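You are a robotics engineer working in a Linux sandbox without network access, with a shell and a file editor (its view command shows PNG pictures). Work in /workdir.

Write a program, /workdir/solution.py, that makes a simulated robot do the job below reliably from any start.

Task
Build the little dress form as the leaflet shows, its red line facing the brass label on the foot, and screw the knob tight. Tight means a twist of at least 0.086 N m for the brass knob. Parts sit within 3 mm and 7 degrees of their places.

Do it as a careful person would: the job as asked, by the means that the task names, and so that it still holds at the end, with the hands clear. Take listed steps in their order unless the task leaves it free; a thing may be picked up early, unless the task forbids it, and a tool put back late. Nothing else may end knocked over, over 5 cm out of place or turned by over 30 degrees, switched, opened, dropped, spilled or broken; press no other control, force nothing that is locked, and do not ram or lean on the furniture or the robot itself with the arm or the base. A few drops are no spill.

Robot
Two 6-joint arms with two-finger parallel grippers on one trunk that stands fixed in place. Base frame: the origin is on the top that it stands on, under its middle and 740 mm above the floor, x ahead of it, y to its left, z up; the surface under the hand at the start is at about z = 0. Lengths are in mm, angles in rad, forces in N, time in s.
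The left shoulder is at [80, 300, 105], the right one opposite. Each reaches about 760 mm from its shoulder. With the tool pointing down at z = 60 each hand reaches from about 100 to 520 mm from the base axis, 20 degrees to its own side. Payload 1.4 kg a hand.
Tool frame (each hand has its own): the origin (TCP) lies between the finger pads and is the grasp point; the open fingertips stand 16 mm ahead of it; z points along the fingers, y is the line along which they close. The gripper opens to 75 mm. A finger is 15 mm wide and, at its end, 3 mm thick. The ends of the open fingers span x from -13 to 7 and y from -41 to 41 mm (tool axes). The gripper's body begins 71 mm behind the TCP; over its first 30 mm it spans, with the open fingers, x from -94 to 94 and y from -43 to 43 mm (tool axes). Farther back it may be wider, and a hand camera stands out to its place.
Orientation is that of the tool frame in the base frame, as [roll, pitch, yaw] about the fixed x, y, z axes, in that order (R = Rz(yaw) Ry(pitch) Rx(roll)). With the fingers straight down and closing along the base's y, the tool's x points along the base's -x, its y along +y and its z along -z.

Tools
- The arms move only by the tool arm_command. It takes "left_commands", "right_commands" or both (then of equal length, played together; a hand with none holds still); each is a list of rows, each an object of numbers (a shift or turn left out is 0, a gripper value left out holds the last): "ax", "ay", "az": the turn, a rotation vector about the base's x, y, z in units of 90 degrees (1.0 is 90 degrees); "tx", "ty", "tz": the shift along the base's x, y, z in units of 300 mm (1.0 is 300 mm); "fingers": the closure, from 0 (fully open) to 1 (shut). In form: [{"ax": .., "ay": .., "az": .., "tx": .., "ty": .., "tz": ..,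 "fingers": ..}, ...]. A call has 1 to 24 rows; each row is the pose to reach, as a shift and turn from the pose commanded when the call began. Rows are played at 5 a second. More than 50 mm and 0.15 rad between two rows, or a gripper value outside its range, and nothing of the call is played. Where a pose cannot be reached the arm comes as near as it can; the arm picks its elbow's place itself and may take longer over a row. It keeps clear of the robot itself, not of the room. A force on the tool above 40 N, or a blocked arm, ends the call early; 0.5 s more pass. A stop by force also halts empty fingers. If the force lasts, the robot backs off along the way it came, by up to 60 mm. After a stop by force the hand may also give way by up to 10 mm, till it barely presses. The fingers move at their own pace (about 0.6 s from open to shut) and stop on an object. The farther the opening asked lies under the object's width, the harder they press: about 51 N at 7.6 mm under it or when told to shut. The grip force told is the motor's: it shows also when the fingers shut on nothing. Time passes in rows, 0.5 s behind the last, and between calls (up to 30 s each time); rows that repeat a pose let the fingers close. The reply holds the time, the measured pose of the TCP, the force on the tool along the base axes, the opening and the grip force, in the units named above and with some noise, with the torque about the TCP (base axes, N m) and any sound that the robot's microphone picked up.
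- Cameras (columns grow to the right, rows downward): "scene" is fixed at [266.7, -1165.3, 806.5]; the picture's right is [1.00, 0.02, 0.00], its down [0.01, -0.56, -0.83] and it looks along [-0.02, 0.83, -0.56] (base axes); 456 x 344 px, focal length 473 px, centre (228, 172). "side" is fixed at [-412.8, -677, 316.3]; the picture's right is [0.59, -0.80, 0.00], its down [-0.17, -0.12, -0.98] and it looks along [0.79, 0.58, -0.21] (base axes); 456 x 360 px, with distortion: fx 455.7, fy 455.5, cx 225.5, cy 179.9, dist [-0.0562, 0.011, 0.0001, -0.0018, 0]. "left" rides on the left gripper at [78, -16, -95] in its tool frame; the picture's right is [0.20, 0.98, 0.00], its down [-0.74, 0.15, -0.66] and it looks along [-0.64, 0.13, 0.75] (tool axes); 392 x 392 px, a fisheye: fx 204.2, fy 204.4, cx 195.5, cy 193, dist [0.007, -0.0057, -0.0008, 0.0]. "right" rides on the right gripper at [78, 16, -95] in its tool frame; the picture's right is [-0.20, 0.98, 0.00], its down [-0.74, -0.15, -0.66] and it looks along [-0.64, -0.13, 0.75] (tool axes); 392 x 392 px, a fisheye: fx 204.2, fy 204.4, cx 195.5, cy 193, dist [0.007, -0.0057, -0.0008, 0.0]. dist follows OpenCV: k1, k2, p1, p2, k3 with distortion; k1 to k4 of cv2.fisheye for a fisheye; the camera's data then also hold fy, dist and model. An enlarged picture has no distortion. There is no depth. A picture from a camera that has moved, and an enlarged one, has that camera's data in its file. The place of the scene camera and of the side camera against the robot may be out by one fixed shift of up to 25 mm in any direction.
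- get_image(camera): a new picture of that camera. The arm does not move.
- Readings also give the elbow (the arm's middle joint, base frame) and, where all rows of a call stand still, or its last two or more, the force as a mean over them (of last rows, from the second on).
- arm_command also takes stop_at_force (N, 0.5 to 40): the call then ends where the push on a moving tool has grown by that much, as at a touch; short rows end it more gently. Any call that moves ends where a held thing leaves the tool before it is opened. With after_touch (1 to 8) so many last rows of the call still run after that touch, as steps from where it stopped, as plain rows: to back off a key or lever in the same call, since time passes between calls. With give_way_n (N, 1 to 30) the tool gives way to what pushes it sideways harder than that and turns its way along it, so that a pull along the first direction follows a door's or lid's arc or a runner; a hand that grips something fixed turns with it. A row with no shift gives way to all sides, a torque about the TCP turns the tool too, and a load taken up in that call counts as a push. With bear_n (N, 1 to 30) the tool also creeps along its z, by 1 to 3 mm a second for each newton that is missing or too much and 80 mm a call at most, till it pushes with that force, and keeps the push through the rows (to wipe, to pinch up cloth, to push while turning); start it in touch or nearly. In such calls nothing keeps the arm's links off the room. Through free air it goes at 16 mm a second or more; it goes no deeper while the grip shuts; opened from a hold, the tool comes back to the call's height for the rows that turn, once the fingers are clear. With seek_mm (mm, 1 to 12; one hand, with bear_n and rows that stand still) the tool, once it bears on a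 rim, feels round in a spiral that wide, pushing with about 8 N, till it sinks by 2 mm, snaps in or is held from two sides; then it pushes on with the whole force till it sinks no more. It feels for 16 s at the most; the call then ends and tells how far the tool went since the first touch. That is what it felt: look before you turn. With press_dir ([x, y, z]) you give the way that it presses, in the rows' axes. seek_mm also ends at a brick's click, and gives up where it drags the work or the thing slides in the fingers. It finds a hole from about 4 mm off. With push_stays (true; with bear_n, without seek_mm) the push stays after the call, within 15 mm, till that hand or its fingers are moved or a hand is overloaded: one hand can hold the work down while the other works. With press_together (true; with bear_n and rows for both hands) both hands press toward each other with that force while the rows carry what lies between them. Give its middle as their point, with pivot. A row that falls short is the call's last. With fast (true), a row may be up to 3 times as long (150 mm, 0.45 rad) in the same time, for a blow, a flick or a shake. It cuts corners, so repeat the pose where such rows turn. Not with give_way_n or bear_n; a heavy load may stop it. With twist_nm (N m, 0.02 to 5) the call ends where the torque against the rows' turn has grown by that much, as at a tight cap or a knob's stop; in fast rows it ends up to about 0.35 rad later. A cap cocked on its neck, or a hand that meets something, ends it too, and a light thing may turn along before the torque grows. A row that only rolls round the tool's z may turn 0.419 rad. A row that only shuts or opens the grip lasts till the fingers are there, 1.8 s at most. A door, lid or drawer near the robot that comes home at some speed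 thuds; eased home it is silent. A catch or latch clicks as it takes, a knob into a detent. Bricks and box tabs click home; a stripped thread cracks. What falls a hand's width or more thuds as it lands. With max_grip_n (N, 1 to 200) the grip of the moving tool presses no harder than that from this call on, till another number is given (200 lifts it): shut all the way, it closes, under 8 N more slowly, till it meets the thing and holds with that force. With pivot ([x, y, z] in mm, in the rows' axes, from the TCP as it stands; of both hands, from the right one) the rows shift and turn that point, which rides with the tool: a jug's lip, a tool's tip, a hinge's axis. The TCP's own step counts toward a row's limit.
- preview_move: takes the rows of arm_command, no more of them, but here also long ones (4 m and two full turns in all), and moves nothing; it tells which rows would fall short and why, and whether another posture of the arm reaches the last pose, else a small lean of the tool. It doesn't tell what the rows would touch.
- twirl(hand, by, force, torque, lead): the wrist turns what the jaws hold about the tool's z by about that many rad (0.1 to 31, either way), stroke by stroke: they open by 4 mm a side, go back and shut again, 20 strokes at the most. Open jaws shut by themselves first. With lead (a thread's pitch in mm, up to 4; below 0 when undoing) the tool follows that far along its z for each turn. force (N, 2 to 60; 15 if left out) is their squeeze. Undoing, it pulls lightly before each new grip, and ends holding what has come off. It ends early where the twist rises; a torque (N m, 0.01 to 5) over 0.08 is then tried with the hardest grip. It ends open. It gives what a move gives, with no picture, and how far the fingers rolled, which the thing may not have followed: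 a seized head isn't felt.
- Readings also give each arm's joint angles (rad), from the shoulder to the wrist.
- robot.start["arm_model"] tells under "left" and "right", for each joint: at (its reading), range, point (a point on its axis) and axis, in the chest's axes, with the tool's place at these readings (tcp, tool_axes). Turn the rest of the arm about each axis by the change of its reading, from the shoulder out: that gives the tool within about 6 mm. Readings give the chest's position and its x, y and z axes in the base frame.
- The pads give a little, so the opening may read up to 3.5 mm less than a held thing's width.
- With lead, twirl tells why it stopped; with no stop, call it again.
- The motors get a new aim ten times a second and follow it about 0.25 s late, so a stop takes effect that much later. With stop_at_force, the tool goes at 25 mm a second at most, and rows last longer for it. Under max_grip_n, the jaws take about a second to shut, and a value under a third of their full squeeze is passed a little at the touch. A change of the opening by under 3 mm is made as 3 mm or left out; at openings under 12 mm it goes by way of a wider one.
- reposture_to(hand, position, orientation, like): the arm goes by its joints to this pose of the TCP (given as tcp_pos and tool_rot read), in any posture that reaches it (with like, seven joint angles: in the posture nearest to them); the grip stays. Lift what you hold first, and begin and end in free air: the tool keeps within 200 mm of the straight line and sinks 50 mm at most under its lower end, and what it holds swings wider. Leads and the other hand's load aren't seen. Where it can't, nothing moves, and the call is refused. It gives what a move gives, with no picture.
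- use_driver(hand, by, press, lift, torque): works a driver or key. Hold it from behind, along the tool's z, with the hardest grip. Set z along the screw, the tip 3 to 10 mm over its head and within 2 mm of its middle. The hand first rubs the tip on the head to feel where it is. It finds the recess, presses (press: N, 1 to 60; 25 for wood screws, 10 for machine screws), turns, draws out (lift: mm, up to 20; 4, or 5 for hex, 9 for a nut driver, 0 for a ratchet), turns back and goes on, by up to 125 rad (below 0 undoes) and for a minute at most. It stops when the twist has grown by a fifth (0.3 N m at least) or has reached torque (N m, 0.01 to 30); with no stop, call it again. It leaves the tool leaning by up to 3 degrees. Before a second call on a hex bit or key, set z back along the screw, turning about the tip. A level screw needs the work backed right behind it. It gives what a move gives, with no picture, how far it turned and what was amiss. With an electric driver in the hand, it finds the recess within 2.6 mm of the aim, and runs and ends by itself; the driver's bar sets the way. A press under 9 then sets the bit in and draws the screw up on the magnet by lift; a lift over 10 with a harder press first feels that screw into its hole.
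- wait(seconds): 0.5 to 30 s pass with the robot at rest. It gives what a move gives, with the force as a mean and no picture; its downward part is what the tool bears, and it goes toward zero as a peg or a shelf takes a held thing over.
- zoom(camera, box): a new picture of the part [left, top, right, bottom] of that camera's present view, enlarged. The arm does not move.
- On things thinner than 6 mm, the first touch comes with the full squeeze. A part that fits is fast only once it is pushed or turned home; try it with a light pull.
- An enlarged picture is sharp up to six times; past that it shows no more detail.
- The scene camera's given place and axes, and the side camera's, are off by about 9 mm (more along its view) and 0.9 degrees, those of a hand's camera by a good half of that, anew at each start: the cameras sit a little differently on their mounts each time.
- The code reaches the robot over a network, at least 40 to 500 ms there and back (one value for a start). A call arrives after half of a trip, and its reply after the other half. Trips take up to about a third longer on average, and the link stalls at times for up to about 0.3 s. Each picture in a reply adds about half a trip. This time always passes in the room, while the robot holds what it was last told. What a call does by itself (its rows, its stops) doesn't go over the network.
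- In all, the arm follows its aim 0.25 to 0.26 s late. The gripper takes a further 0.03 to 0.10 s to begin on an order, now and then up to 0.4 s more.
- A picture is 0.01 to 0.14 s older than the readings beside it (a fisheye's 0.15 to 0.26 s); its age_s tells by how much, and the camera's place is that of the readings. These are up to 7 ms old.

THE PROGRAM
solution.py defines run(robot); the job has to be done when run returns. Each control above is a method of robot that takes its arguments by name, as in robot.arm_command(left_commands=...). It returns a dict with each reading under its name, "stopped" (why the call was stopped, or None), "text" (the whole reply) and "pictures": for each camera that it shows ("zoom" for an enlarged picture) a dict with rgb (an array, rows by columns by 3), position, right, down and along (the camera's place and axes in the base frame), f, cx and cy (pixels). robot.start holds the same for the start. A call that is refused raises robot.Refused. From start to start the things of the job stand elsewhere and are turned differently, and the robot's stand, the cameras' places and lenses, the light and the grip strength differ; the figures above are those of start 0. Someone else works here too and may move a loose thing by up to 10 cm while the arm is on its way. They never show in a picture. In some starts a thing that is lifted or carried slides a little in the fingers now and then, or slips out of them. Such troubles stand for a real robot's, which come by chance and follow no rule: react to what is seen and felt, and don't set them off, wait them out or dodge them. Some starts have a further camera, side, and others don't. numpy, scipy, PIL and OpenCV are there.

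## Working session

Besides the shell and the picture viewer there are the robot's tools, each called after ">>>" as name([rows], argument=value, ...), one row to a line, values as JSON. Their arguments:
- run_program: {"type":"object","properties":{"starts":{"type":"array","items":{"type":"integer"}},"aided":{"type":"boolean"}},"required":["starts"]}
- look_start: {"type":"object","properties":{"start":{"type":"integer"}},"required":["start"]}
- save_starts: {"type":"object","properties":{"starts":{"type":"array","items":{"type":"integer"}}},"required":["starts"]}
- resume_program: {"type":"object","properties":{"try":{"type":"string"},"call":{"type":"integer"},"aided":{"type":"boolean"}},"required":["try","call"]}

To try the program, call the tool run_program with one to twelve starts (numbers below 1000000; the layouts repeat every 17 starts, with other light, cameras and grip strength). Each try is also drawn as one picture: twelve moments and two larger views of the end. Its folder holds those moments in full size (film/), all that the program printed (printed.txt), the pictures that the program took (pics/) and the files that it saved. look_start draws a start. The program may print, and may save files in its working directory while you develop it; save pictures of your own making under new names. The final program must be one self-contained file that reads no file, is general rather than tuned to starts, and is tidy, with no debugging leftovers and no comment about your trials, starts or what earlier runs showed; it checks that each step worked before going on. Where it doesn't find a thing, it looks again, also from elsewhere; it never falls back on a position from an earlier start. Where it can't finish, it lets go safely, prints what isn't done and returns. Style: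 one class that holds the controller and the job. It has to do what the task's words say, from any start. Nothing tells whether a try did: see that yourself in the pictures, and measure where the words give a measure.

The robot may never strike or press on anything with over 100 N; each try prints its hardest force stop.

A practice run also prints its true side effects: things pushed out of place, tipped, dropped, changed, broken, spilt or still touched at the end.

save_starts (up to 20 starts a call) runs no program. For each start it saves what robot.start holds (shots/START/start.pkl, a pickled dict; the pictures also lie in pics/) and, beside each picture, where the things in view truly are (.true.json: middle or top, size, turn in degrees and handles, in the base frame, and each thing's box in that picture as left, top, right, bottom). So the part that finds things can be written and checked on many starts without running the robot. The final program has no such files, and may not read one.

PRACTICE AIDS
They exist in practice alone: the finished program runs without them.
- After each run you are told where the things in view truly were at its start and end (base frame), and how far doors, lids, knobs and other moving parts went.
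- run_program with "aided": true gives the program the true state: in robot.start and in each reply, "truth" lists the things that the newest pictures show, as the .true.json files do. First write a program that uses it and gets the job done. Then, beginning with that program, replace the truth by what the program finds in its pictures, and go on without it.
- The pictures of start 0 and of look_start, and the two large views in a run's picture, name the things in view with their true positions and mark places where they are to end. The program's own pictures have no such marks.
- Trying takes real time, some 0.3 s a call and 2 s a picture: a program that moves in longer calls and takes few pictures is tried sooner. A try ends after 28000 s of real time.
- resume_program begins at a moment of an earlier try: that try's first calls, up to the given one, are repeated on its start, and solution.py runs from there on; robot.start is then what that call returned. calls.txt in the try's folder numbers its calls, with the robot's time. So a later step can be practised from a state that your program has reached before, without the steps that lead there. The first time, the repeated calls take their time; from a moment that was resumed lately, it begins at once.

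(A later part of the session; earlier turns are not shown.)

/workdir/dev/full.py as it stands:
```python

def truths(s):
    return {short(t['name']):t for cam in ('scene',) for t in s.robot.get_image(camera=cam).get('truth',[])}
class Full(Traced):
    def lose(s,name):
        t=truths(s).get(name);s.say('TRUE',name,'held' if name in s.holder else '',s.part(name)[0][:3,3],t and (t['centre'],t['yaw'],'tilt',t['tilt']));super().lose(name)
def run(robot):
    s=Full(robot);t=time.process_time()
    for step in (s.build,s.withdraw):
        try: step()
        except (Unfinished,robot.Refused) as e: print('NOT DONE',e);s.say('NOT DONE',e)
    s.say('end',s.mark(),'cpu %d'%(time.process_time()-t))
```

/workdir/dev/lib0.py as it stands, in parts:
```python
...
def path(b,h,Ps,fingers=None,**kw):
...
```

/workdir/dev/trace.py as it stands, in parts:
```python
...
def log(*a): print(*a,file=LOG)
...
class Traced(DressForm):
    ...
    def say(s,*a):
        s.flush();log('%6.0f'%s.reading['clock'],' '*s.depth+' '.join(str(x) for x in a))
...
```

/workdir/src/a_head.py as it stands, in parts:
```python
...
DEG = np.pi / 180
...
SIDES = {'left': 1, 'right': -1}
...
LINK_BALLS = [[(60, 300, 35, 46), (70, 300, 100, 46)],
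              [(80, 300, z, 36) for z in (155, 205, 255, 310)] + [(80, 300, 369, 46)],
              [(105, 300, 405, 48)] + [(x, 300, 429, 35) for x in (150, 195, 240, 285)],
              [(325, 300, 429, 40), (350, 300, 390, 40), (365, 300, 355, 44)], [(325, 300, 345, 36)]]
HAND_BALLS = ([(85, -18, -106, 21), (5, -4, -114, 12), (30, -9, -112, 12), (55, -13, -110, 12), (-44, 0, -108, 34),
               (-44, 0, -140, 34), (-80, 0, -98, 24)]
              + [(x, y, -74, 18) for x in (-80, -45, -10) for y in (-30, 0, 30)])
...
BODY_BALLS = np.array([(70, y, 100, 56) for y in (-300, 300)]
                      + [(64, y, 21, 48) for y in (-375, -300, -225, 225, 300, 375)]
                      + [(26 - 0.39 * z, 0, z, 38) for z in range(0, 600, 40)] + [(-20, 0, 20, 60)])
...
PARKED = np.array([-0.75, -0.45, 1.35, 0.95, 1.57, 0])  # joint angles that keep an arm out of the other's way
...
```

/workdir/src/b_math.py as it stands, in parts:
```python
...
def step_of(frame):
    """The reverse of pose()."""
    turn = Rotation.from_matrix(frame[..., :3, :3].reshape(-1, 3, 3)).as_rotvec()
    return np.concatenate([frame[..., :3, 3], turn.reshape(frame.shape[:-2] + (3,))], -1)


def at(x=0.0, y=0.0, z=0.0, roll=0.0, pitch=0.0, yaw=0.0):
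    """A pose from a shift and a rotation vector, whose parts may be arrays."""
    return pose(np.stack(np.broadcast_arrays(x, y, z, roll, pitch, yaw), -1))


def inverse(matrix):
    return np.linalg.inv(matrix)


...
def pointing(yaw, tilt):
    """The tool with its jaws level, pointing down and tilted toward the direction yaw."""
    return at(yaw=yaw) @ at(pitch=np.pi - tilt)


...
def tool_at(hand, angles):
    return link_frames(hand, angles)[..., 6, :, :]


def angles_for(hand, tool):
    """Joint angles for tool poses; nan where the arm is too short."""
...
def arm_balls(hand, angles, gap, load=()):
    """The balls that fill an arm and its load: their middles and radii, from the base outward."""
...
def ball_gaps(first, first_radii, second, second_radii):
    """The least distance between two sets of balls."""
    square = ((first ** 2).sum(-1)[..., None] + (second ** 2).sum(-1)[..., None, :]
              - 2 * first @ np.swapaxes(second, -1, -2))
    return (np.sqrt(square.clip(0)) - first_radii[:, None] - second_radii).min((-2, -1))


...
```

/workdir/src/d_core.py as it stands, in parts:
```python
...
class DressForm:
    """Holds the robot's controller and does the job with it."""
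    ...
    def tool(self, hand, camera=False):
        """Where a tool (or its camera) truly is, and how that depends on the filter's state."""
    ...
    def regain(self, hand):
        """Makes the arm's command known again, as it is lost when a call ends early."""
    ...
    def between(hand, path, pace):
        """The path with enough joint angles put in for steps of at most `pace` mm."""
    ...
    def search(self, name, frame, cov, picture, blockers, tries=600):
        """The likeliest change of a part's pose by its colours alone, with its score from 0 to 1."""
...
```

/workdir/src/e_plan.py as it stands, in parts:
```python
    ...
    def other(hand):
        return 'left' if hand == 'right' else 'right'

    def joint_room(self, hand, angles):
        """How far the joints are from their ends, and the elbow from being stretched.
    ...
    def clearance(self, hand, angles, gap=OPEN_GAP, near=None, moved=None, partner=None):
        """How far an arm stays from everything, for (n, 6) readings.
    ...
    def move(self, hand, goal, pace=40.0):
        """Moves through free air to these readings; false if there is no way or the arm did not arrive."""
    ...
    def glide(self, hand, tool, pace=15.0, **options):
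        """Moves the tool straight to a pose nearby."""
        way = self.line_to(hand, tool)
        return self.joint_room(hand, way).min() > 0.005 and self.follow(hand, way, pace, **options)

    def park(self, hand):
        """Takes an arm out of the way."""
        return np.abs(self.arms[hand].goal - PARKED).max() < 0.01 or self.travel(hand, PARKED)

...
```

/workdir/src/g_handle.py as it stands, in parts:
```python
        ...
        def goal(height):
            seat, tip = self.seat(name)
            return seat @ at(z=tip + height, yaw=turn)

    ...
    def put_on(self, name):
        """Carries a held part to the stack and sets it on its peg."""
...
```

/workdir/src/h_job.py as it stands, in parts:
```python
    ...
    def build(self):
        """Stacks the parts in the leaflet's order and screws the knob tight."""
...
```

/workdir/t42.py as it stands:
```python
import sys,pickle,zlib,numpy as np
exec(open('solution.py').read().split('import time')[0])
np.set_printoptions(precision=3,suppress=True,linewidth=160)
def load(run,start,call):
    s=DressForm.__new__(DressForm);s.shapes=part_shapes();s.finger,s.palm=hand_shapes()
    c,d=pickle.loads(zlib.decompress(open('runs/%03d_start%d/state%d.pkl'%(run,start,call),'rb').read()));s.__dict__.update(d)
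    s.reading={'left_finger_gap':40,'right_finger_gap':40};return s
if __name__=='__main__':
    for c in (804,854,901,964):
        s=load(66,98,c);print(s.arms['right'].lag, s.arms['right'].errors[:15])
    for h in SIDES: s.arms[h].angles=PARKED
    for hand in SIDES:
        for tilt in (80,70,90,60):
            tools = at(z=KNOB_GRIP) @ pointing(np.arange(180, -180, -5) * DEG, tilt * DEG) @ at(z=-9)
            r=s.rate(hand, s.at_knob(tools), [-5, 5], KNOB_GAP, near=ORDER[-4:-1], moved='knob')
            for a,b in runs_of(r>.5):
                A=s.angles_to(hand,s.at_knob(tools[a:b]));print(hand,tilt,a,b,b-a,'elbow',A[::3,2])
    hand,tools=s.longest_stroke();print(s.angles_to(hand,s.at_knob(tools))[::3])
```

```bash
cd /workdir && cat > t43.py <<'E'
from t42 import *
import glob,re
for run in (66,61):
  for d in sorted(glob.glob('runs/%03d_start*'%run),key=lambda d:int(d.split('start')[1])):
    R={h:[] for h in SIDES}
    for f in glob.glob(d+'/state*.pkl'):
        c,s=pickle.loads(zlib.decompress(open(f,'rb').read()))
        for h,a in s['arms'].items():
            pitch=np.cumsum(a.angles[1:4]);lev=np.cumsum(np.array([264*np.sin(pitch[0]),252*np.sin(pitch[1]-.24),130*np.sin(pitch[2])])[::-1])[::-1]
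            if np.abs(a.aim-a.angles).max()>0.001:R[h].append(np.r_[(a.aim-a.angles)[1:4],lev,a.heading[1:4],a.lag.mean(0)[1:4]])
    o=d[5:]
    for h in SIDES:
        X=np.unique(np.array(R[h]),axis=0);o+=' | '
        for j in range(3):
            c=np.linalg.lstsq(np.c_[np.ones(len(X)),X[:,3+j]/[400,300,130][j],X[:,6+j]],X[:,j],rcond=None)[0]*1000
            o+='%3.0f %3.0f %2.0f,'%tuple(c)
        o+=' min %3.0f'%(X[:,11].min()*1000)
    print(o)
E
python t43.py
```

```text
066_start89 |  10 -18  7,-14  14  8, -8   4 13, min -11 |   0   5  8,-15  11  7,  3  -4 11, min -11
066_start90 |   1  -3  6,-20  20  8, -5   4 11, min  -8 |  12 -17  9, -4   4  7,  0  -5 11, min -10
066_start91 |   1  -2  6, -2   3  8, -8   2 14, min -15 |  10 -13 12, 15 -20 10,  2  -8 10, min -11
066_start93 |  15 -21 10,  2  -3  9, -5  -0 10, min -12 |   7 -10  3,-20  17  8,-19  23 14, min -10
066_start94 |   7  -6  8, -2   0  8, -4   5 12, min -17 |   2  -8  5, 23 -21 11,  3 -11  9, min  -6
066_start95 |   3  -6  4, -7   5  5,  3  -5 12, min  -7 |  14 -23  8,  1  -1  7,  0  -8  7, min -15
066_start97 |   7 -15  5, -8   7  8, -2   1 12, min -16 |   8 -19  7,  5 -11  4,  3  -6  7, min -11
066_start98 |   7 -17  6,  7  -7  9, -4  -2 12, min -13 |  13 -11  3,-25  12  7, 28 -50 16, min -30
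066_start99 |   6 -13  7,  9 -10  9, -7   4 11, min -10 |   2  -1  8, -5   4  7, -7   5 15, min  -8
066_start100 |  15 -37  5, -7   9  9, -4  -8 12, min -30 |   4  -6  9, -8   8  8,  1  -7 11, min -15
066_start101 |  12 -22  6, 11 -10 10, -7   2 14, min -12 |   7  -9  8,-31  33  7,-12   9 16, min -12
066_start102 |   5  -4  9, -9   9  7,-19  19 16, min -20 |   5 -11  6, -2   1  9, -3   0 10, min -11
061_start72 |  10 -19  8, 16 -17  9, -6   1 12, min  -9 |   4   0 11,  7  -8  9, -4   2 11, min -12
061_start73 |  -4   3  6, 24 -24  7, -4   1 10, min  -8 |  15 -24  8,  7  -8  9, -8   6 14, min -12
061_start74 |  -1   0  6,-20  23  9, -4  -0 12, min -21 |  13 -23  8, -7   8  8, -4  -2 12, min -21
061_start76 |  12 -16  9, -4   4  8,  0  -5  8, min -12 |  -3   9  6, 12 -15 10, -1  -2 15, min -15
061_start77 |   4  -4 10,  2  -2  8,  1  -4 11, min -11 |  12 -25  7, 17 -15 13, -6  -4 14, min -22
061_start78 |  -1  -4  6,  7  -5  9, -5  -7 16, min -30 |  12 -19  7, -8   6  8,-14   9 18, min -21
061_start80 |   7 -17  6,-17  16  7, -7   5 12, min -13 |   8 -20  7, -9   6  6, -1  -2  9, min -25
061_start81 |   7 -19  6, 11  -9 11, -4  -3 12, min -15 |  -8  13  3, 32 -21  8,-29  15 18, min -24
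061_start83 |  11 -26  6, 16 -19  9, -2  -2  9, min  -7 |   0  -1  9,  6  -6 11, -2  -3 11, min -16
061_start84 |  10 -12 14, 13 -15 11,  6 -11 10, min -15 |  -5  11  4,  2  -2 15, -1  -1 20, min -12
061_start85 |   5  -4  8, -3   4  6, -5   3 12, min  -9 |   7 -15  6, -9  11 10, -6  -1 13, min -10
061_start86 |   7 -17  7, -4   4  6, -7   3 13, min -15 |   8 -13  7, -2  -0  8, -2  -3 11, min -15
```

```bash
cd /workdir && cat > t44.py <<'E'
from t42 import *
import glob,re
run,st,h=int(sys.argv[1]),int(sys.argv[2]),sys.argv[3]
d='runs/%03d_start%d'%(run,st)
L=open(d+'/log.txt').read().split('\n');last=None
for l in L:
    m=re.search(r'#(\d+)',l)
    if 'STOPPED' in l or 'OUT OF' in l or 'LEANT' in l: print(l[:70])
    if m and 'plan' not in l:
        c,s=pickle.loads(zlib.decompress(open(d+'/state%s.pkl'%m.group(1),'rb').read()));a=s['arms'][h]
        o='%s %s %s'%((a.lag.mean(0)*1000).astype(int),((a.aim-a.angles)*1000).astype(int),list(s['holder'].values()))
        if o!=last: print(l[:32].ljust(32),o)
        last=o
        if c>int(sys.argv[4]): break
E
python t44.py 66 98 right 860; grep -n 'reposture' runs/066_start98/calls.txt | cut -c1-70 | tr '\n' ';' | cut -c1-1500
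```

```text
     0 survey #0                 [0 0 0 0 0 0] [0 0 0 0 0 0] []
    84 pick ring #55             [ 0  8 -2  0  1 -2] [ -8   1 -16 -12  16  11] []
   106  STOPPED stopped in row 7 (left hand): the held thing left the 
   110  STOPPED stopped in row 2 (left hand): the held thing left the 
   118  STOPPED stopped in row 4 (left hand): the held thing left the 
   121 put_on ring #77           [-1  4 -2  0 -1 -3] [  3   6 -12 -12   7   5] ['left']
   158 pick sleeve #101          [-7 -1  3 -5 -6  1] [ -8   0  16 -38 -27   2] []
   187 put_on sleeve #116        [-3  4 -2 -4 -1  3] [ -2   7 -22   7  23  16] ['left']
   244 pick plate #154           [-5 -1  3 -9  4  8] [ -1  -7  23 -29   0  21] []
   275 put_on plate #170         [-7  0  1 -7  4  5] [-11  12 -25   6  12  -8] ['left']
   327 examine seat #205         [ -2  -4   0 -11  10   0] [  5  -2   9 -27  32   0] []
   341 pick seat #209            [ -3   1  -4 -12   7   1] [ -9   4 -24   2  -8  -5] []
   366 put_on seat #224          [  0   0  -6 -12   9   3] [  0   9 -22 -28   1  16] ['left']
   400 examine hip #246          [ 0  0 -8 -9 14 -2] [  7   5   3 -19  30   3] []
   414 pick hip #250             [ -3   5 -10  -7   8   0] [ -8  12 -28  11  -6  -4] []
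   440 set_down hip #265         [-4  4 -9 -7  6  2] [ -8  12 -24   9  -9  14] ['left']
   464 pick hip #277             [-4  4 -9 -7  6  2] [ -8  11 -22   7 -10  12] []
   486 put_on hip #290           [-4  4 -9 -7  6  2] [ -7  11 -20   5  -9  11] ['left']
   524 examine waist #315        [-4 -1 -3 -3 11  7] [  1  -9   4 -15   3  25] []
   539 pick waist #320           [ 0  0 -4 -3 13  4] [ 0  9 -6  8 26 -9] []
   566 set_down waist #335       [ 1  0 -7 -6 10  5] [  8   7 -17 -28  15  -5] ['left']
   588 pick waist #346           [ 1  0 -7 -6 10  5] [  7   7 -14 -27  17  -4] []
   612 put_on waist #360         [ 2  0 -6 -7  8  6] [  8   8 -18 -28  -6  -4] ['left']
   617  STOPPED stopped in row 7 (left hand): the held thing left the 
   622  lose waist #367          [ 2  0 -6 -7  8  6] [  8   7 -16 -29  -6  -4] ['left']
   630 examine waist #372        [ 2  0 -6 -7  8  6] [  9   8 -16 -29  -5  -4] []
   661 put_on waist #387         [ 2  0 -6 -7  8  6] [  8   7 -16 -29  -5  -4] ['left']
   693 examine midriff #409      [ -3  -6   0 -13  14  12] [ -2 -17  17 -55   9  45] []
   707 pick midriff #414         [  1 -13  -1 -12  21  10] [ 16 -27  -5  42  56  12] []
   737 put_on midriff #429       [  2  -1 -13 -12  19   0] [ -1   9 -25 -48 -14 -12] ['left']
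   803 examine bust #477         [-3 -7 -7 -6 24 -1] [ -2 -14  22  -7  20   4] []
   818 pick bust #481            [ -1  -1 -13 -12  18  -3] [ -5  11 -12  -8   4 -15] []
   839 put_on bust #495          [  0   0 -17 -16  15  -3] [ 12  15 -33 -42  -8 -12] ['left']
   885 examine shoulder #527     [ -4  -5 -11 -11  18   1] [ -1 -13   9 -24  10  22] []
   895 pick shoulder #530        [-10  -1 -17  -6  12  -3] [-21  -7 -39  19 -71 -22] []
   927 set_down shoulder #546    [ -4   9 -16  -7   5  -4] [  2   5 -20 -13  12   5] ['left']
   948 pick shoulder #557        [ -4   9 -16  -7   5  -4] [  3   4 -18 -15  13   4] []
   970 put_on shoulder #571      [ -1   7 -19 -10   4  -3] [ 11  11 -15 -44  -5 -10] ['left']
  1014 pick neck #599            [ -7   1 -25  -4  -1  -7] [-30 -19 -34  50 -49 -18] []
  1047 put_on neck #613          [ -1   1 -21 -10  -3  -5] [  0   8 -21 -15 -15   7] ['left']
  1106 pick disc #652            [ -7  -2 -15 -16  -4   0] [ -8  -2   9 -63 -13  34] []
  1138 put_on disc #667          [ -1   3 -20 -20   1   0] [  5   9 -16 -10   8 -12] ['left']
  1185 pick knob #697            [ -4   0 -20 -14   6   6] [ -1   0  -7 -19  21  21] []
  1213 set_down knob #711        [  1   4 -19 -20   6   4] [  7   8 -22 -14  12 -10] ['left']
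  1232 pick knob #721            [  1   4 -19 -20   6   4] [  7   7 -18 -17  11  -9] []
  1253 put_on knob #735          [  5   2 -16 -23   5   4] [ 13   5 -16 -51   7 -10] ['left']
  1317 finish #781               [  0   7 -17 -29  11  10] [ -3  13  -9 -65  11  54] []
  1367  screw right #804         [ -3   9 -14 -30   1   0] [-21  17 -28 -51 -29   9] []
  1450  screw right #854         [ -6   7 -10 -30 -13   4] [-21  16 -24 -58 -31 -15] []
  1525  screw right #901         [ -7   7 -18 -24 -14   4] [-22  15 -31 -42 -38 -13] []
1:1 0.9 s reposture_to;4:4 4.5 s reposture_to;67:67 106.8 s reposture_to;70:70 110.8 s reposture_to;75:75 119.2 s reposture_to;99:99 157.9 s reposture_to;129:129 209.5 s reposture_to;134:134 216.9 s reposture_to;140:140 226.1 s reposture_to;152:152 244.1 s reposture_to;185:185 302.6 s reposture_to;189:189 308.1 s reposture_to;193:193 313.6 s reposture_to;203:203 326.9 s reposture_to;244:244 399.6 s reposture_to;277:277 464.5 s reposture_to;304:304 511.9 s reposture_to;313:313 523.9 s reposture_to;346:346 588.0 s reposture_to;363:363 618.3 s reposture_to;407:407 693.2 s reposture_to;443:443 763.9 s reposture_to;447:447 769.4 s reposture_to;454:454 778.2 s reposture_to;460:460 785.1 s reposture_to;466:466 791.9 s reposture_to;475:475 803.4 s reposture_to;508:508 862.7 s reposture_to;512:512 868.0 s reposture_to;516:516 873.3 s reposture_to;525:525 884.9 s reposture_to;557:557 947.5 s reposture_to;586:586 998.8 s reposture_to;597:597 1014.3 s reposture_to;629:629 1077.1 s reposture_to;633:633 1082.9 s reposture_to;639:639 1090.1 s reposture_to;650:650 1106.1 s reposture_to;682:682 1166.3 s reposture_to;686:686 1171.9 s reposture_to;695:695 1184.6 s reposture_to;721:721 1232.5 s reposture_to;751:751 1280.7 s reposture_to;758:758 1289.6 s reposture_to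;765:765 1299.0 s reposture_to;779:779 1317.2 s reposture_to;
```

```bash
cd /workdir && ./lg 66 94 'plan|OUT OF|LEANT|FAILED|STOPPED|lose|TRUE' | awk '{k=$2$3; if(k==p){n++}else{if(n)print "   x"n+1; n=0; print substr($0,1,110)}; p=k}' | head -80
```

```text
    69 plan ring #60 [ 139.6  -373.25   -0.01] right tilt 24 w 54 score 0.83 stack False
    86  STOPPED stopped in row 1 (right hand): the held thing left the tool; the commanded pose is now the mea
   x3
   111  route FAILED left
   111  move FAILED left
   111  route FAILED left
   111  move FAILED left
   111  route FAILED left
   111  move FAILED left
   128  lower FAILED ring
   160 plan sleeve #128 [422.91 -62.59   0.01] left tilt 33 w 32 score 0.99 stack False
   165  OUT OF REACH
   166  move FAILED right
   169  OUT OF REACH
   170  move FAILED left
   174  LEANT
   x2
   174  move FAILED left
   175  OUT OF REACH
   175  LEANT
   x2
   176  move FAILED left
   176 pick FAILED sleeve
   176 plan sleeve #139 [422.91 -62.59   0.01] left tilt 33 w 32 score 0.99 stack False
   178  OUT OF REACH
   179  move FAILED right
   187  OUT OF REACH
   187  LEANT
   187  move FAILED left
   187 pick FAILED sleeve
   187 plan sleeve #147 [422.82 -62.45   0.  ] left tilt 33 w 32 score 0.99 stack False
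   189  OUT OF REACH
   189  LEANT
   x2
   190  move FAILED right
   195  LEANT
   195  move FAILED left
   197  LEANT
   x2
   198  move FAILED left
   199  OUT OF REACH
   199  LEANT
   200  move FAILED left
   200 pick FAILED sleeve
   200 plan sleeve #157 [422.82 -62.45   0.  ] left tilt 33 w 32 score 0.99 stack False
   202  OUT OF REACH
   203  move FAILED right
   211  OUT OF REACH
   212  move FAILED left
   212 pick FAILED sleeve
   212 plan sleeve #165 [422.74 -62.32   0.  ] left tilt 33 w 32 score 0.99 stack False
   214  OUT OF REACH
   215  move FAILED right
   220  OUT OF REACH
   220  move FAILED left
   220 pick FAILED sleeve
   220 plan sleeve #173 [422.68 -62.22  -0.  ] left tilt 33 w 32 score 0.99 stack False
   223  OUT OF REACH
   224  move FAILED right
   232  OUT OF REACH
   234 pick FAILED sleeve
   234 TRUE sleeve  [422.78 -62.33   0.01] ([430.0, -61.0, 18.0], 61.0, 'tilt', 0)
   234 lose sleeve #185
   249 plan sleeve #192 [421.66 -63.49   0.  ] left tilt 33 w 32 score 0.99 stack False
   344 plan plate #262 [ 445.   -166.32   -0.04] right tilt 33 w 54 score 0.89 stack False
   413 plan seat #307 [342.54 317.7   -0.  ] left tilt 33 w 59 score 0.81 stack False
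   515 plan hip #386 [ 495.85 -287.92   -0.05] right tilt 9 w 58 score 0.82 stack False
   542  route FAILED left
   542  move FAILED left
   598 plan waist #447 [336.67 208.8    0.01] left tilt 33 w 52 score 0.71 table [210.  30.]
   x2
   714 plan midriff #523 [ 409.74 -470.35    0.01] right tilt 33 w 50 score 0.92 stack False
   784 plan bust #577 [111.43 145.5    0.01] right tilt 33 w 12 score 0.64 stack False
   856 plan shoulder #623 [ 371.49 -304.54    0.01] right tilt 33 w 54 score 0.88 stack False
   921 plan neck #673 [152.69 -54.4   -0.04] right tilt 39 w 29 score 0.96 stack False
   985 plan disc #719 [323.22  33.34  -0.01] right tilt 45 w 31 score 0.96 stack False
  1046 plan knob #763 [387.72  93.17  10.75] left tilt 69 w 22 score 0.89 stack False
```

```bash
cd /workdir && ./lg 66 95 'plan|OUT OF|LEANT|FAILED|STOPPED|lose|TRUE|examine|put_on|finish|screw|rock' | grep -v 'move FAILED' | awk '{k=$2$3; if(k==p){n++}else{if(n)print "   x"n+1; n=0; print substr($0,1,100)}; p=k}' | head -90
```

```text
    84 plan ring #57 [ 324.63 -182.92   -0.02] right tilt 33 w 54 score 0.99 stack False
   102  STOPPED stopped in row 2 (right hand): the held thing left the tool; the commanded pose is n
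   109 put_on ring #72
   226 plan sleeve #156 [260.48  72.75  -0.02] right tilt 33 w 32 score 0.98 stack False
   255 put_on sleeve #172
   325 plan plate #221 [366.41 -43.12  -0.05] right tilt 33 w 54 score 0.90 stack False
   328  route FAILED left
   350 put_on plate #235
   360  route FAILED left
   370  OUT OF REACH
   399 examine seat #262
   414 plan seat #267 [238.15 579.55   0.01] left tilt 33 w 22 score 0.70 stack False
   435 put_on seat #281
   479 examine hip #311
   491 plan hip #314 [ 429.91 -160.24    0.06] right tilt 33 w 58 score 0.89 stack False
   514 put_on hip #328
   546 examine waist #349
   559 plan waist #353 [265.03 268.04  -0.05] right tilt 45 w 52 score 0.67 stack False
   587 put_on waist #368
   594  OUT OF REACH
   x9
   632 plan waist #400 [330. -30.   0.] right tilt 39 w 52 score 0.88 stack False
   651 put_on waist #413
   657  OUT OF REACH
   x9
   694 plan waist #445 [330.69 -28.38   0.01] right tilt 39 w 52 score 0.89 stack False
   713 put_on waist #458
   719  OUT OF REACH
   x9
   756 plan waist #490 [330.86 -28.67   0.01] right tilt 39 w 52 score 0.89 stack False
   775 put_on waist #503
   781  OUT OF REACH
   x9
   819 plan waist #535 [331.75 -28.65   0.01] right tilt 39 w 52 score 0.90 stack False
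   837 put_on waist #548
   843  OUT OF REACH
   x9
   881 plan waist #580 [332.54 -28.39   0.02] right tilt 39 w 52 score 0.90 stack False
   899 put_on waist #593
   905  OUT OF REACH
   x9
   943 TRUE waist  [333.53 -27.01   0.03] ([341.0, -26.0, 18.0], 167.0, 'tilt', 0)
   943 lose waist #626
   950 examine waist #630
   956 plan waist #632 [334.74 -26.11   0.01] right tilt 39 w 52 score 0.90 stack False
   978 put_on waist #645
   984  OUT OF REACH
   x9
  1021 plan waist #677 [334.5  -26.74   0.02] right tilt 39 w 52 score 0.91 stack False
  1040 put_on waist #690
  1047  OUT OF REACH
   x9
  1084 plan waist #722 [330. -30.   0.] right tilt 39 w 52 score 0.88 stack False
  1102 put_on waist #735
  1109  OUT OF REACH
   x3
  1212 examine midriff #814
  1225 plan midriff #818 [335.22 107.87  -0.  ] right tilt 33 w 22 score 0.67 stack False
  1254 put_on midriff #833
  1316 examine bust #875
  1333 plan bust #880 [415.92 446.04   0.02] left tilt 33 w 58 score 0.54 table [330. 180.]
   x2
  1400 put_on bust #920
  1435 examine shoulder #945
  1445 plan shoulder #948 [176.92 -29.1   -0.01] right tilt 33 w 54 score 0.45 table [240.   0.]
   x2
  1512 put_on shoulder #987
  1520  take_view FAILED left
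  1556 plan neck #1016 [418.33 113.07   0.03] right tilt 45 w 29 score 0.70 stack False
  1576 put_on neck #1028
  1585  take_view FAILED left
  1624  lower FAILED neck
  1702 plan disc #1123 [153.79 254.63   0.  ] left tilt 12 w 31 score 0.57 table [330. 180.]
   x2
  1775 put_on disc #1162
  1784  take_view FAILED left
  1807 plan knob #1183 [466.15  74.08  10.67] right tilt 126 w 22 score 0.50 table [ 319.09 -186.3 ]
   x2
  1867 put_on knob #1220
  1877  take_view FAILED left
  1902  lower FAILED knob
  1927 finish #1265
  1939  take_view FAILED left
   x2
  1978  screw right #1287
  2633  take_view FAILED left
   x2
  2677  rock right #1707
  2706  take_view FAILED left
```

```bash
cd /workdir && ls runs/066_start94 | grep -v '^p[0-9]\|^state'; sed -n 126,140p runs/066_start94/calls.txt | cut -c1-200; cat > t45.py <<'E'
from t42 import *
run,st=int(sys.argv[1]),int(sys.argv[2])
for c in sys.argv[3:]:
    s=load(run,st,int(c))
    for h,a in s.arms.items():
        print(c,h,a.angles,tool_at(h,a.angles)[:3,3].round(),'clear %.0f'%s.clearance(h,a.angles[None])[0],a.errors[6:9].round(),a.errors[:6].round(2))
E
python t45.py 66 94 128 139 147 157 165 173 185 192;  ./lg 66 95 | sed -n '/put_on waist #368/,/plan waist #400/p'; python t45.py 66 95 368 400
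```

```text
calls.txt
film
film.png
log.txt
pics
printed.txt
solution.py
views.pkl
126 160.0 s reposture_to
127 160.0 s zoom
128 160.1 s zoom
129 164.1 s arm_command
130 165.2 s arm_command
131 165.9 s reposture_to
132 167.3 s arm_command
133 168.5 s arm_command
134 169.3 s arm_command
135 170.1 s reposture_to
136 173.5 s arm_command
137 174.3 s reposture_to
138 175.1 s arm_command
139 175.9 s reposture_to
140 178.3 s arm_command
128 left [ 0.465  0.824  1.067  0.681  0.228 -0.862] [454. -71. 127.] clear 45 [-5.  1. -2.] [ 0.01  0.01 -0.01 -0.    0.   -0.02]
128 right [ 1.109  0.419  1.619  1.248  2.05  -1.072] [303. -60.  91.] clear 18 [13. -5. -6.] [-0.01  0.02 -0.01  0.09 -0.02  0.07]
139 left [ 0.724  0.589  1.286  0.701  1.51  -0.043] [437. -44.  82.] clear -5 [-5.  1. -2.] [ 0.01  0.01 -0.01 -0.    0.   -0.02]
139 right [ 1.117  0.387  1.416  1.489  2.053 -1.073] [301. -61. 154.] clear -5 [13. -5. -6.] [-0.01  0.02 -0.01  0.09 -0.02  0.07]
147 left [ 0.727  0.607  1.296  0.683  1.501 -0.054] [436. -46.  71.] clear -6 [-5.  1. -1.] [ 0.01  0.01 -0.01 -0.01  0.   -0.02]
147 right [ 1.121  0.387  1.416  1.49   2.052 -1.071] [299. -60. 153.] clear -6 [13. -5. -6.] [-0.01  0.02 -0.01  0.09 -0.02  0.07]
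157 left [ 0.728  0.587  1.265  0.712  1.479 -0.073] [435. -50.  89.] clear -1 [-5.  1. -1.] [ 0.01  0.01 -0.01 -0.01  0.   -0.02]
157 right [ 1.127  0.386  1.423  1.488  2.052 -1.071] [298. -59. 152.] clear -1 [13. -5. -6.] [-0.01  0.02 -0.01  0.09 -0.02  0.07]
165 left [ 0.714  0.582  1.256  0.739  1.539 -0.069] [443. -35.  92.] clear 7 [-5.  1. -1.] [ 0.01  0.01 -0.01 -0.01  0.   -0.02]
165 right [ 1.158  0.351  1.417  1.487  2.076 -1.022] [291. -55. 166.] clear 7 [13. -5. -6.] [-0.01  0.02 -0.01  0.09 -0.02  0.07]
173 left [ 0.754  0.616  1.305  0.695  1.498 -0.075] [423. -53.  63.] clear -1 [-5.  1. -1.] [ 0.01  0.01 -0.01 -0.01  0.   -0.02]
173 right [ 1.197  0.332  1.442  1.467  2.036 -1.019] [276. -47. 161.] clear -1 [13. -5. -6.] [-0.01  0.02 -0.01  0.09 -0.02  0.07]
185 left [ 0.75   0.507  1.227  0.828  1.505 -0.081] [417. -43. 130.] clear 2 [-5.  1. -0.] [ 0.01  0.01 -0.   -0.01  0.   -0.02]
185 right [ 1.195  0.333  1.441  1.469  2.036 -1.019] [276. -47. 161.] clear 2 [13. -5. -6.] [-0.01  0.02 -0.01  0.09 -0.02  0.07]
192 left [-0.716 -0.443  1.317  0.968  1.632 -0.004] [261. 489. 440.] clear 38 [-5.  1.  0.] [ 0.01  0.01 -0.   -0.01  0.   -0.02]
192 right [0.638 0.568 0.958 1.281 1.978 1.711] [469. -29. 170.] clear 69 [13. -5. -6.] [-0.01  0.02 -0.    0.09 -0.01  0.07]
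   587 put_on waist #368
   594  OUT OF REACH
   595  move FAILED right
   597  OUT OF REACH
   598  move FAILED right
   599  OUT OF REACH
   600  move FAILED right
   601  OUT OF REACH
   602  move FAILED right
   603  OUT OF REACH
   604  move FAILED right
   605  OUT OF REACH
   606  move FAILED right
   608  OUT OF REACH
   609  move FAILED right
   610  OUT OF REACH
   611  move FAILED right
   612  OUT OF REACH
   613  move FAILED right
   613 put_aside waist #390
   613  set_down waist #390
   625   press (4, 2)  8.8 [-128.88  220.11 -140.71   -0.34   -0.18  -52.  ] F [0.2, 0.0, 1.3]
   627   press (4, 2)  0.2 [-128.71  220.44 -140.91   -0.24   -0.1   -51.95] F [0.0, 0.2, 1.9]
   632 plan waist #400 [330. -30.   0.] right tilt 39 w 52 score 0.88 stack False
368 left [-0.752 -0.443  1.344  0.944  1.567 -0.001] [266. 492. 435.] clear 57 [-2. -3. -4.] [-0.    0.01 -0.    0.02 -0.01 -0.07]
368 right [ 1.112  0.967  0.828  0.705  1.118 -0.549] [279. 260.  50.] clear 28 [-11.  -2.  -1.] [-0.    0.01 -0.02 -0.    0.    0.03]
400 left [-0.751 -0.441  1.34   0.949  1.567 -0.002] [266. 491. 435.] clear 57 [-2. -3. -4.] [-0.    0.01 -0.    0.02 -0.01 -0.07]
400 right [1.081 0.373 1.667 1.088 2.367 1.461] [307. -24.  72.] clear 31 [-11.  -2.  -1.] [-0.    0.01 -0.02 -0.    0.    0.03]
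```

```bash
cd /workdir && cat > dev/u3.py <<'E'

class Stop(Exception): pass
class Texts(Full):
    n=0
    def take_reading(s,reply):
        super().take_reading(reply)
        t=reply['text']
        if 'out of reach' in t or 'leant' in t:
            s.n+=1
            s.say('TEXT',' / '.join(l for l in t.split('\n') if not l.startswith(('left_','right_','chest','clock')))[:700])
            for h,a in s.arms.items(): s.say('   ',h,a.angles.round(3).tolist(),'goal',a.goal.round(3).tolist(),'clear %.0f'%s.clearance(h,a.angles[None])[0])
            if s.n>=4: raise Stop
    def follow(s,hand,path,*a,**k):
        arm=s.arms[hand];aims=s.between(hand,[arm.aim,*path],120)[1:][:24]
        start, frames = tool_at(hand, arm.aim), tool_at(hand, np.array(aims))
        steps = np.c_[(frames - start)[:, :3, 3] / 300, step_of(frames @ inverse(start))[:, 3:] / (90 * DEG)]
        rows = [dict(zip(('tx', 'ty', 'tz', 'ax', 'ay', 'az'), step.tolist())) for step in steps]
        r=s.robot.preview_move(**{hand+'_commands':rows});s.say('PREVIEW',hand,len(rows),np.round(path[-1],3).tolist(),list(r)[:9],r['text'][:500].replace('\n',' / '))
        return super().follow(hand,path,*a,**k)
def run(robot):
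    s=Texts(robot)
    try:
        if s.holder: s.put_on(*s.holder)
        s.build()
    except Stop: pass
E
./mkr 66 94 128 dev/tools.py dev/trace.py dev/full.py dev/u3.py
```

```text
(no output)
```

>>> resume_program(try="066_start94", call=128, aided=true)

```text
start 94: the program ran to its end; ended at 174 s after 14 calls; force stops 0; side effects: none; picture: runs/067_start94/film.png
truly, at the start (base frame, mm): iron foot middle [318.0, -103.0, 42.0], turned 5.0 degrees; felt ring middle [149.0, -372.0, 9.0], turned -1.0 degrees; turned sleeve middle [430.0, -61.0, 18.0], turned 61.0 degrees; oval plate middle [453.0, -164.0, 11.0], turned -78.0 degrees; seat section middle [344.0, 318.0, 18.0], turned 79.0 degrees; hip section middle [502.0, -285.0, 19.0], turned 102.0 degrees; waist section middle [342.0, 209.0, 18.0], turned 164.0 degrees; midriff section middle [420.0, -469.0, 18.0], turned 27.0 degrees; bust section middle [119.0, 146.0, 20.0], turned 149.0 degrees; shoulder section middle [379.0, -303.0, 36.0], turned -97.0 degrees; neck section middle [161.0, -55.0, 9.0], turned 106.0 degrees; neck disc middle [330.0, 34.0, 5.0], turned 172.0 degrees; brass knob middle [393.0, 107.0, 11.0], turned -86.0 degrees; leaflet middle [653.0, 226.0, 133.0], turned -90.0 degrees; figure card middle [658.0, -186.0, 120.0], turned -86.0 degrees
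truly, at the end (base frame, mm): iron foot middle [318.0, -103.0, 42.0], turned 5.0 degrees; felt ring middle [319.0, -103.0, 29.0], turned 103.0 degrees; turned sleeve middle [430.0, -61.0, 18.0], turned 61.0 degrees; oval plate middle [453.0, -164.0, 11.0], turned -78.0 degrees; seat section middle [344.0, 318.0, 18.0], turned 79.0 degrees; hip section middle [502.0, -285.0, 19.0], turned 102.0 degrees; waist section middle [342.0, 209.0, 18.0], turned 164.0 degrees; midriff section middle [420.0, -469.0, 18.0], turned 27.0 degrees; bust section middle [119.0, 146.0, 20.0], turned 149.0 degrees; shoulder section middle [379.0, -303.0, 36.0], turned -97.0 degrees; neck section middle [161.0, -55.0, 9.0], turned 106.0 degrees; neck disc middle [330.0, 34.0, 5.0], turned 172.0 degrees; brass knob middle [393.0, 107.0, 11.0], turned -86.0 degrees; figure card middle [658.0, -186.0, 120.0], turned -86.0 degrees; leaflet middle [653.0, 226.0, 133.0], turned -90.0 degrees
```

```bash
cd /workdir && W=900 ./lg 67 94 | head -40
```

```text
   160 plan sleeve #128 [422.91 -62.59   0.01] left tilt 33 w 32 score 0.99 stack False
   160 pick sleeve #128
   160  PREVIEW right 3 [1.105, 0.389, 1.406, 1.49, 2.05, -1.075] ['stopped', 'text', 'every row is in reach', 'truth', 'pictures'] every row is in reach
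   164  PREVIEW right 11 [-0.75, -0.45, 1.35, 0.95, 1.57, 0.0] ['stopped', 'text', 'every row is in reach', 'truth', 'pictures'] every row is in reach
   165  OUT OF REACH
   165  TEXT right hand out of reach, approached as far as the arm can: row 1 (row 1: the arm would meet the other arm; short by 12.0 mm and 0.087 rad) / right joints allow a turn about the tool's z of: [0.0, -0.873]
   165      left [0.465, 0.823, 1.067, 0.683, 0.229, -0.862] goal [0.467, 0.81, 1.09, 0.639, 0.223, -0.831] clear 45
   165      right [1.113, 0.392, 1.413, 1.489, 2.054, -1.071] goal [-0.75, -0.45, 1.35, 0.95, 1.57, 0.0] clear 49
   166  move FAILED right
   167  PREVIEW left 1 [0.464, 0.812, 0.996, 0.755, 0.229, -0.837] ['stopped', 'text', 'left hand would fall short', 'truth', 'pictures'] left hand would fall short: row 1 (row 1: the arm would meet the other arm; short by 6.0 mm and 0.017 rad; no clear posture reaches the last pose from here; it does with the tool turned by [0.192, -0.105, 0.157] rad about the base axes)
   169  arrive left [-0.33  0.22 -8.5 ]
   169  PREVIEW left 4 [0.755, 0.62, 0.964, 0.987, 1.507, -0.056] ['stopped', 'text', 'left hand would fall short', 'truth', 'pictures'] left hand would fall short: row 1 (row 1: the arm would meet the other arm; short by 11.0 mm and 0.192 rad; another posture of the arm reaches the last pose)
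   170  OUT OF REACH
   170  TEXT left hand out of reach, approached as far as the arm can: row 1 (row 1: the arm would meet the other arm; short by 6.0 mm and 0.07 rad) / left joints allow a turn about the tool's z of: [1.222, 0.0]
   170      left [0.465, 0.822, 0.994, 0.777, 0.271, -0.833] goal [0.755, 0.62, 0.964, 0.987, 1.507, -0.056] clear 51
   170      right [1.113, 0.39, 1.414, 1.487, 2.052, -1.071] goal [1.113, 0.392, 1.413, 1.489, 2.054, -1.071] clear 49
   170  move FAILED left
   170  PREVIEW left 4 [0.756, 0.592, 1.149, 0.83, 1.508, -0.055] ['stopped', 'text', 'left hand would fall short', 'truth', 'pictures'] left hand would fall short: row 1 (row 1: the arm would meet the other arm; short by 19.0 mm and 0.262 rad; another posture of the arm reaches the last pose)
   174  LEANT
   174  TEXT left joints allow a turn about the tool's z of: [0.0, -2.094] / the left forearm leant on something, up to 5 N
   174      left [0.727, 0.602, 1.167, 0.815, 1.507, -0.045] goal [0.756, 0.592, 1.149, 0.83, 1.508, -0.055] clear -5
   174      right [1.116, 0.388, 1.413, 1.487, 2.052, -1.071] goal [1.113, 0.392, 1.413, 1.489, 2.054, -1.071] clear -5
   174  LEANT
   174  TEXT the left forearm leant on something, up to 5 N
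   174      left [0.725, 0.605, 1.166, 0.817, 1.506, -0.046] goal [0.727, 0.602, 1.167, 0.815, 1.507, -0.045] clear -3
   174      right [1.116, 0.388, 1.413, 1.488, 2.052, -1.071] goal [1.113, 0.392, 1.413, 1.489, 2.054, -1.071] clear -3
```

```bash
cd /workdir && cat > dev/u4.py <<'E'

import re
def run(robot):
    s=DressForm(robot);rg=np.random.default_rng(1);out=[]
    for h in SIDES: s.regain(h);s.glide(h, at(x=-40, z=90) @ s.tool(h)[0] @ at(pitch=-0.2))
    s.cards=[(520,-900,900)]
    def rnd(hand,n,lim):
        x,y,z,yaw,tilt,roll=rg.uniform(*np.array(lim).T,(n,6)).T
        A=angles_for(hand,at(x,y*SIDES[hand],z)@pointing(yaw*SIDES[hand],tilt)@at(yaw=roll));return A[s.joint_room(hand,A)>0.06]
    def gaps(hand,A,kind):
        m,r=arm_balls(hand,A,75)
        if kind=='arm': return ball_gaps(m,r,*arm_balls(s.other(hand),s.arms[s.other(hand)].angles,75))
        return np.minimum(ball_gaps(m[:,7:],r[7:],BODY_BALLS[:,:3],BODY_BALLS[:,3]),ball_gaps(m[:,16:],r[16:],m[:,2:6],r[2:6]))
    def probe(hand,kind,n):
        arm=s.arms[hand]
        G=rnd(hand,6000,[(150,520),(-250,250),(60,420),(-2.5,1),(0,1.9),(-1.6,1.6)] if kind=='arm' else [(20,300),(-260,330),(60,400),(-3,1),(0,1.9),(-1,1)])
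        G=G[gaps(hand,G,kind)<-5][:n]
        for g in G:
            P=np.array(s.between(hand,[arm.aim,g],10));near=np.argmax(gaps(hand,P,kind)<(90 if kind=='arm' else 60))
            aims=list(P[:near][::-12][::-1]);aims=(aims+list(P[near:]))[:24]
            start, frames = tool_at(hand, arm.aim), tool_at(hand, np.array(aims))
            steps = np.c_[(frames - start)[:, :3, 3] / 300, step_of(frames @ inverse(start))[:, 3:] / (90 * DEG)]
            rows = [dict(zip(('tx', 'ty', 'tz', 'ax', 'ay', 'az'), step.tolist())) for step in steps]
            try: t=robot.preview_move(**{hand+'_commands':rows})['text']
            except robot.Refused as e: t='refused '+str(e)
            out.append((hand,kind,np.array(aims),s.arms[s.other(hand)].angles,s.arms[s.other(hand)].aim,t))
    for hand in SIDES:
        o=s.other(hand);s.park(hand);s.park(o)
        s.move(hand,angles_for(hand,at(330,300*SIDES[hand],230)@pointing(0,.5)))
        probe(hand,'body',200)
        s.park(hand)
        W=rnd(o,300,[(280,440),(-60,100),(170,330),(-2,0),(0.2,1.6),(-1,1)]);W=W[s.clearance(o,W)>40]
        for w in W[:6]:
            if s.move(o,w): probe(hand,'arm',45)
    pickle.dump(out,open('guard.pkl','wb'))
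E
./mk dev/tools.py dev/u4.py
```

```text
(no output)
```

>>> run_program(starts=[0], aided=true)

```text
start 0: the program ran to its end; ended at 223 s after 886 calls; force stops 0; side effects: none; picture: runs/068_start0/film.png
truly, at the start (base frame, mm): iron foot middle [349.0, -125.0, 42.0], turned 43.0 degrees; felt ring middle [518.0, -171.0, 9.0], turned -58.0 degrees; turned sleeve middle [225.0, -64.0, 18.0], turned 122.0 degrees; oval plate middle [243.0, 67.0, 11.0], turned -122.0 degrees; seat section middle [385.0, 365.0, 18.0], turned 20.0 degrees; hip section middle [407.0, -287.0, 19.0], turned 139.0 degrees; waist section middle [551.0, -76.0, 18.0], turned 98.0 degrees; midriff section middle [185.0, -246.0, 18.0], turned 168.0 degrees; bust section middle [465.0, 114.0, 20.0], turned -89.0 degrees; shoulder section middle [197.0, -402.0, 36.0], turned -118.0 degrees; neck section middle [334.0, 228.0, 9.0], turned 90.0 degrees; neck disc middle [510.0, 232.0, 5.0], turned 18.0 degrees; brass knob middle [377.0, -394.0, 11.0], turned -67.0 degrees; leaflet middle [655.0, 259.0, 133.0], turned -91.0 degrees; figure card middle [667.0, -283.0, 120.0], turned -93.0 degrees
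truly, at the end (base frame, mm): iron foot middle [349.0, -125.0, 42.0], turned 43.0 degrees; felt ring middle [518.0, -171.0, 9.0], turned -58.0 degrees; turned sleeve middle [225.0, -64.0, 18.0], turned 122.0 degrees; oval plate middle [243.0, 67.0, 11.0], turned -122.0 degrees; seat section middle [385.0, 365.0, 18.0], turned 20.0 degrees; hip section middle [407.0, -287.0, 19.0], turned 139.0 degrees; waist section middle [551.0, -76.0, 18.0], turned 98.0 degrees; midriff section middle [185.0, -246.0, 18.0], turned 168.0 degrees; bust section middle [465.0, 114.0, 20.0], turned -89.0 degrees; shoulder section middle [197.0, -402.0, 36.0], turned -118.0 degrees; neck section middle [334.0, 228.0, 9.0], turned 90.0 degrees; neck disc middle [510.0, 232.0, 5.0], turned 18.0 degrees; brass knob middle [377.0, -394.0, 11.0], turned -67.0 degrees; leaflet middle [655.0, 259.0, 133.0], turned -91.0 degrees
```

```bash
cd /workdir && cat > t46.py <<'E'
from t42 import *
import re,collections
D=pickle.load(open('runs/068_start0/guard.pkl','rb'))
B=[];C=collections.Counter()
for hand,kind,aims,oa,oaim,t in D:
    m=re.search(r'\(row (\d+): ([^;]*); short by ([\d.]+) mm and ([\d.]+)',t)
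    why=m.group(2) if m else t[:40];C[kind,why]+=1
    B.append((hand,why,aims,int(m.group(1))-1 if m else len(aims),oa,oaim,m and float(m.group(3))))
if __name__=='__main__':
    for k,v in C.most_common(12): print(v,k)
    print(D[3][-1][:600])
    G=[0,2,7,12,15,16]
    m,r=arm_balls('left',PARKED,75);print(len(r),[len(x) for x in LINK_BALLS],len(HAND_BALLS))
    for why in set(b[1] for b in B):
        o=[]
        for hand,w,aims,k,oa,oaim,sh in B:
            if w!=why or k==0: continue
            m,r=arm_balls(hand,aims[k-1:k+1],75)
            o.append([ball_gaps(m,r,*arm_balls('left' if hand=='right' else 'right',oa,75))[[0,-1]],ball_gaps(m[:,11:],r[11:],BODY_BALLS[:,:3],BODY_BALLS[:,3])[[0,-1]],ball_gaps(m[:,16:],r[16:],m[:,2:6],r[2:6])[[0,-1]]])
        o=np.array(o)
        if len(o)>3:
            print(why,len(o))
            for j,n in enumerate(('arm','body','self')): print('   ',n,'last ok',np.percentile(o[:,j,0],[0,10,50,90,100]).round(),'first bad',np.percentile(o[:,j,1],[0,10,50,90,100]).round())
E
python t46.py
```

```text
347 ('arm', 'every row is in reach')
213 ('body', "the arm would meet the robot's body")
193 ('arm', 'the arm would meet the other arm')
65 ('body', 'every row is in reach')
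42 ('body', 'the arm would meet the other arm')
left hand would fall short: row 14, 15, 16, 17, 18, 19, 20, 21 (row 14: the arm would meet the robot's body; short by 10.0 mm and 0.0 rad; no clear posture reaches the last pose from here; it does with the tool turned by [0.192, 0.157, 0.035] rad about the base axes)
58 [2, 5, 5, 3, 1] 16
the arm would meet the other arm 235
    arm last ok [-27. -17.   3.  22. 143.] first bad [-31. -22.  -4.  13.  47.]
    body last ok [-19.  11. 282. 340. 374.] first bad [-21.   5. 279. 338. 371.]
    self last ok [100. 178. 270. 304. 328.] first bad [ 99. 178. 270. 303. 328.]
every row is in reach 412
    arm last ok [-36. -22.  -7. 139. 426.] first bad [-36. -22.  -7. 139. 426.]
    body last ok [-19.   6. 263. 333. 379.] first bad [-19.   6. 263. 333. 379.]
    self last ok [  1. 131. 252. 291. 326.] first bad [  1. 131. 252. 291. 326.]
the arm would meet the robot's body 213
    arm last ok [  1.  36. 144. 391. 456.] first bad [  1.  33. 141. 389. 456.]
    body last ok [-23. -11.  -2.   9.  37.] first bad [-28. -18.  -8.   4.  33.]
    self last ok [ -8.   6. 185. 254. 282.] first bad [-12.   3. 184. 253. 283.]
```

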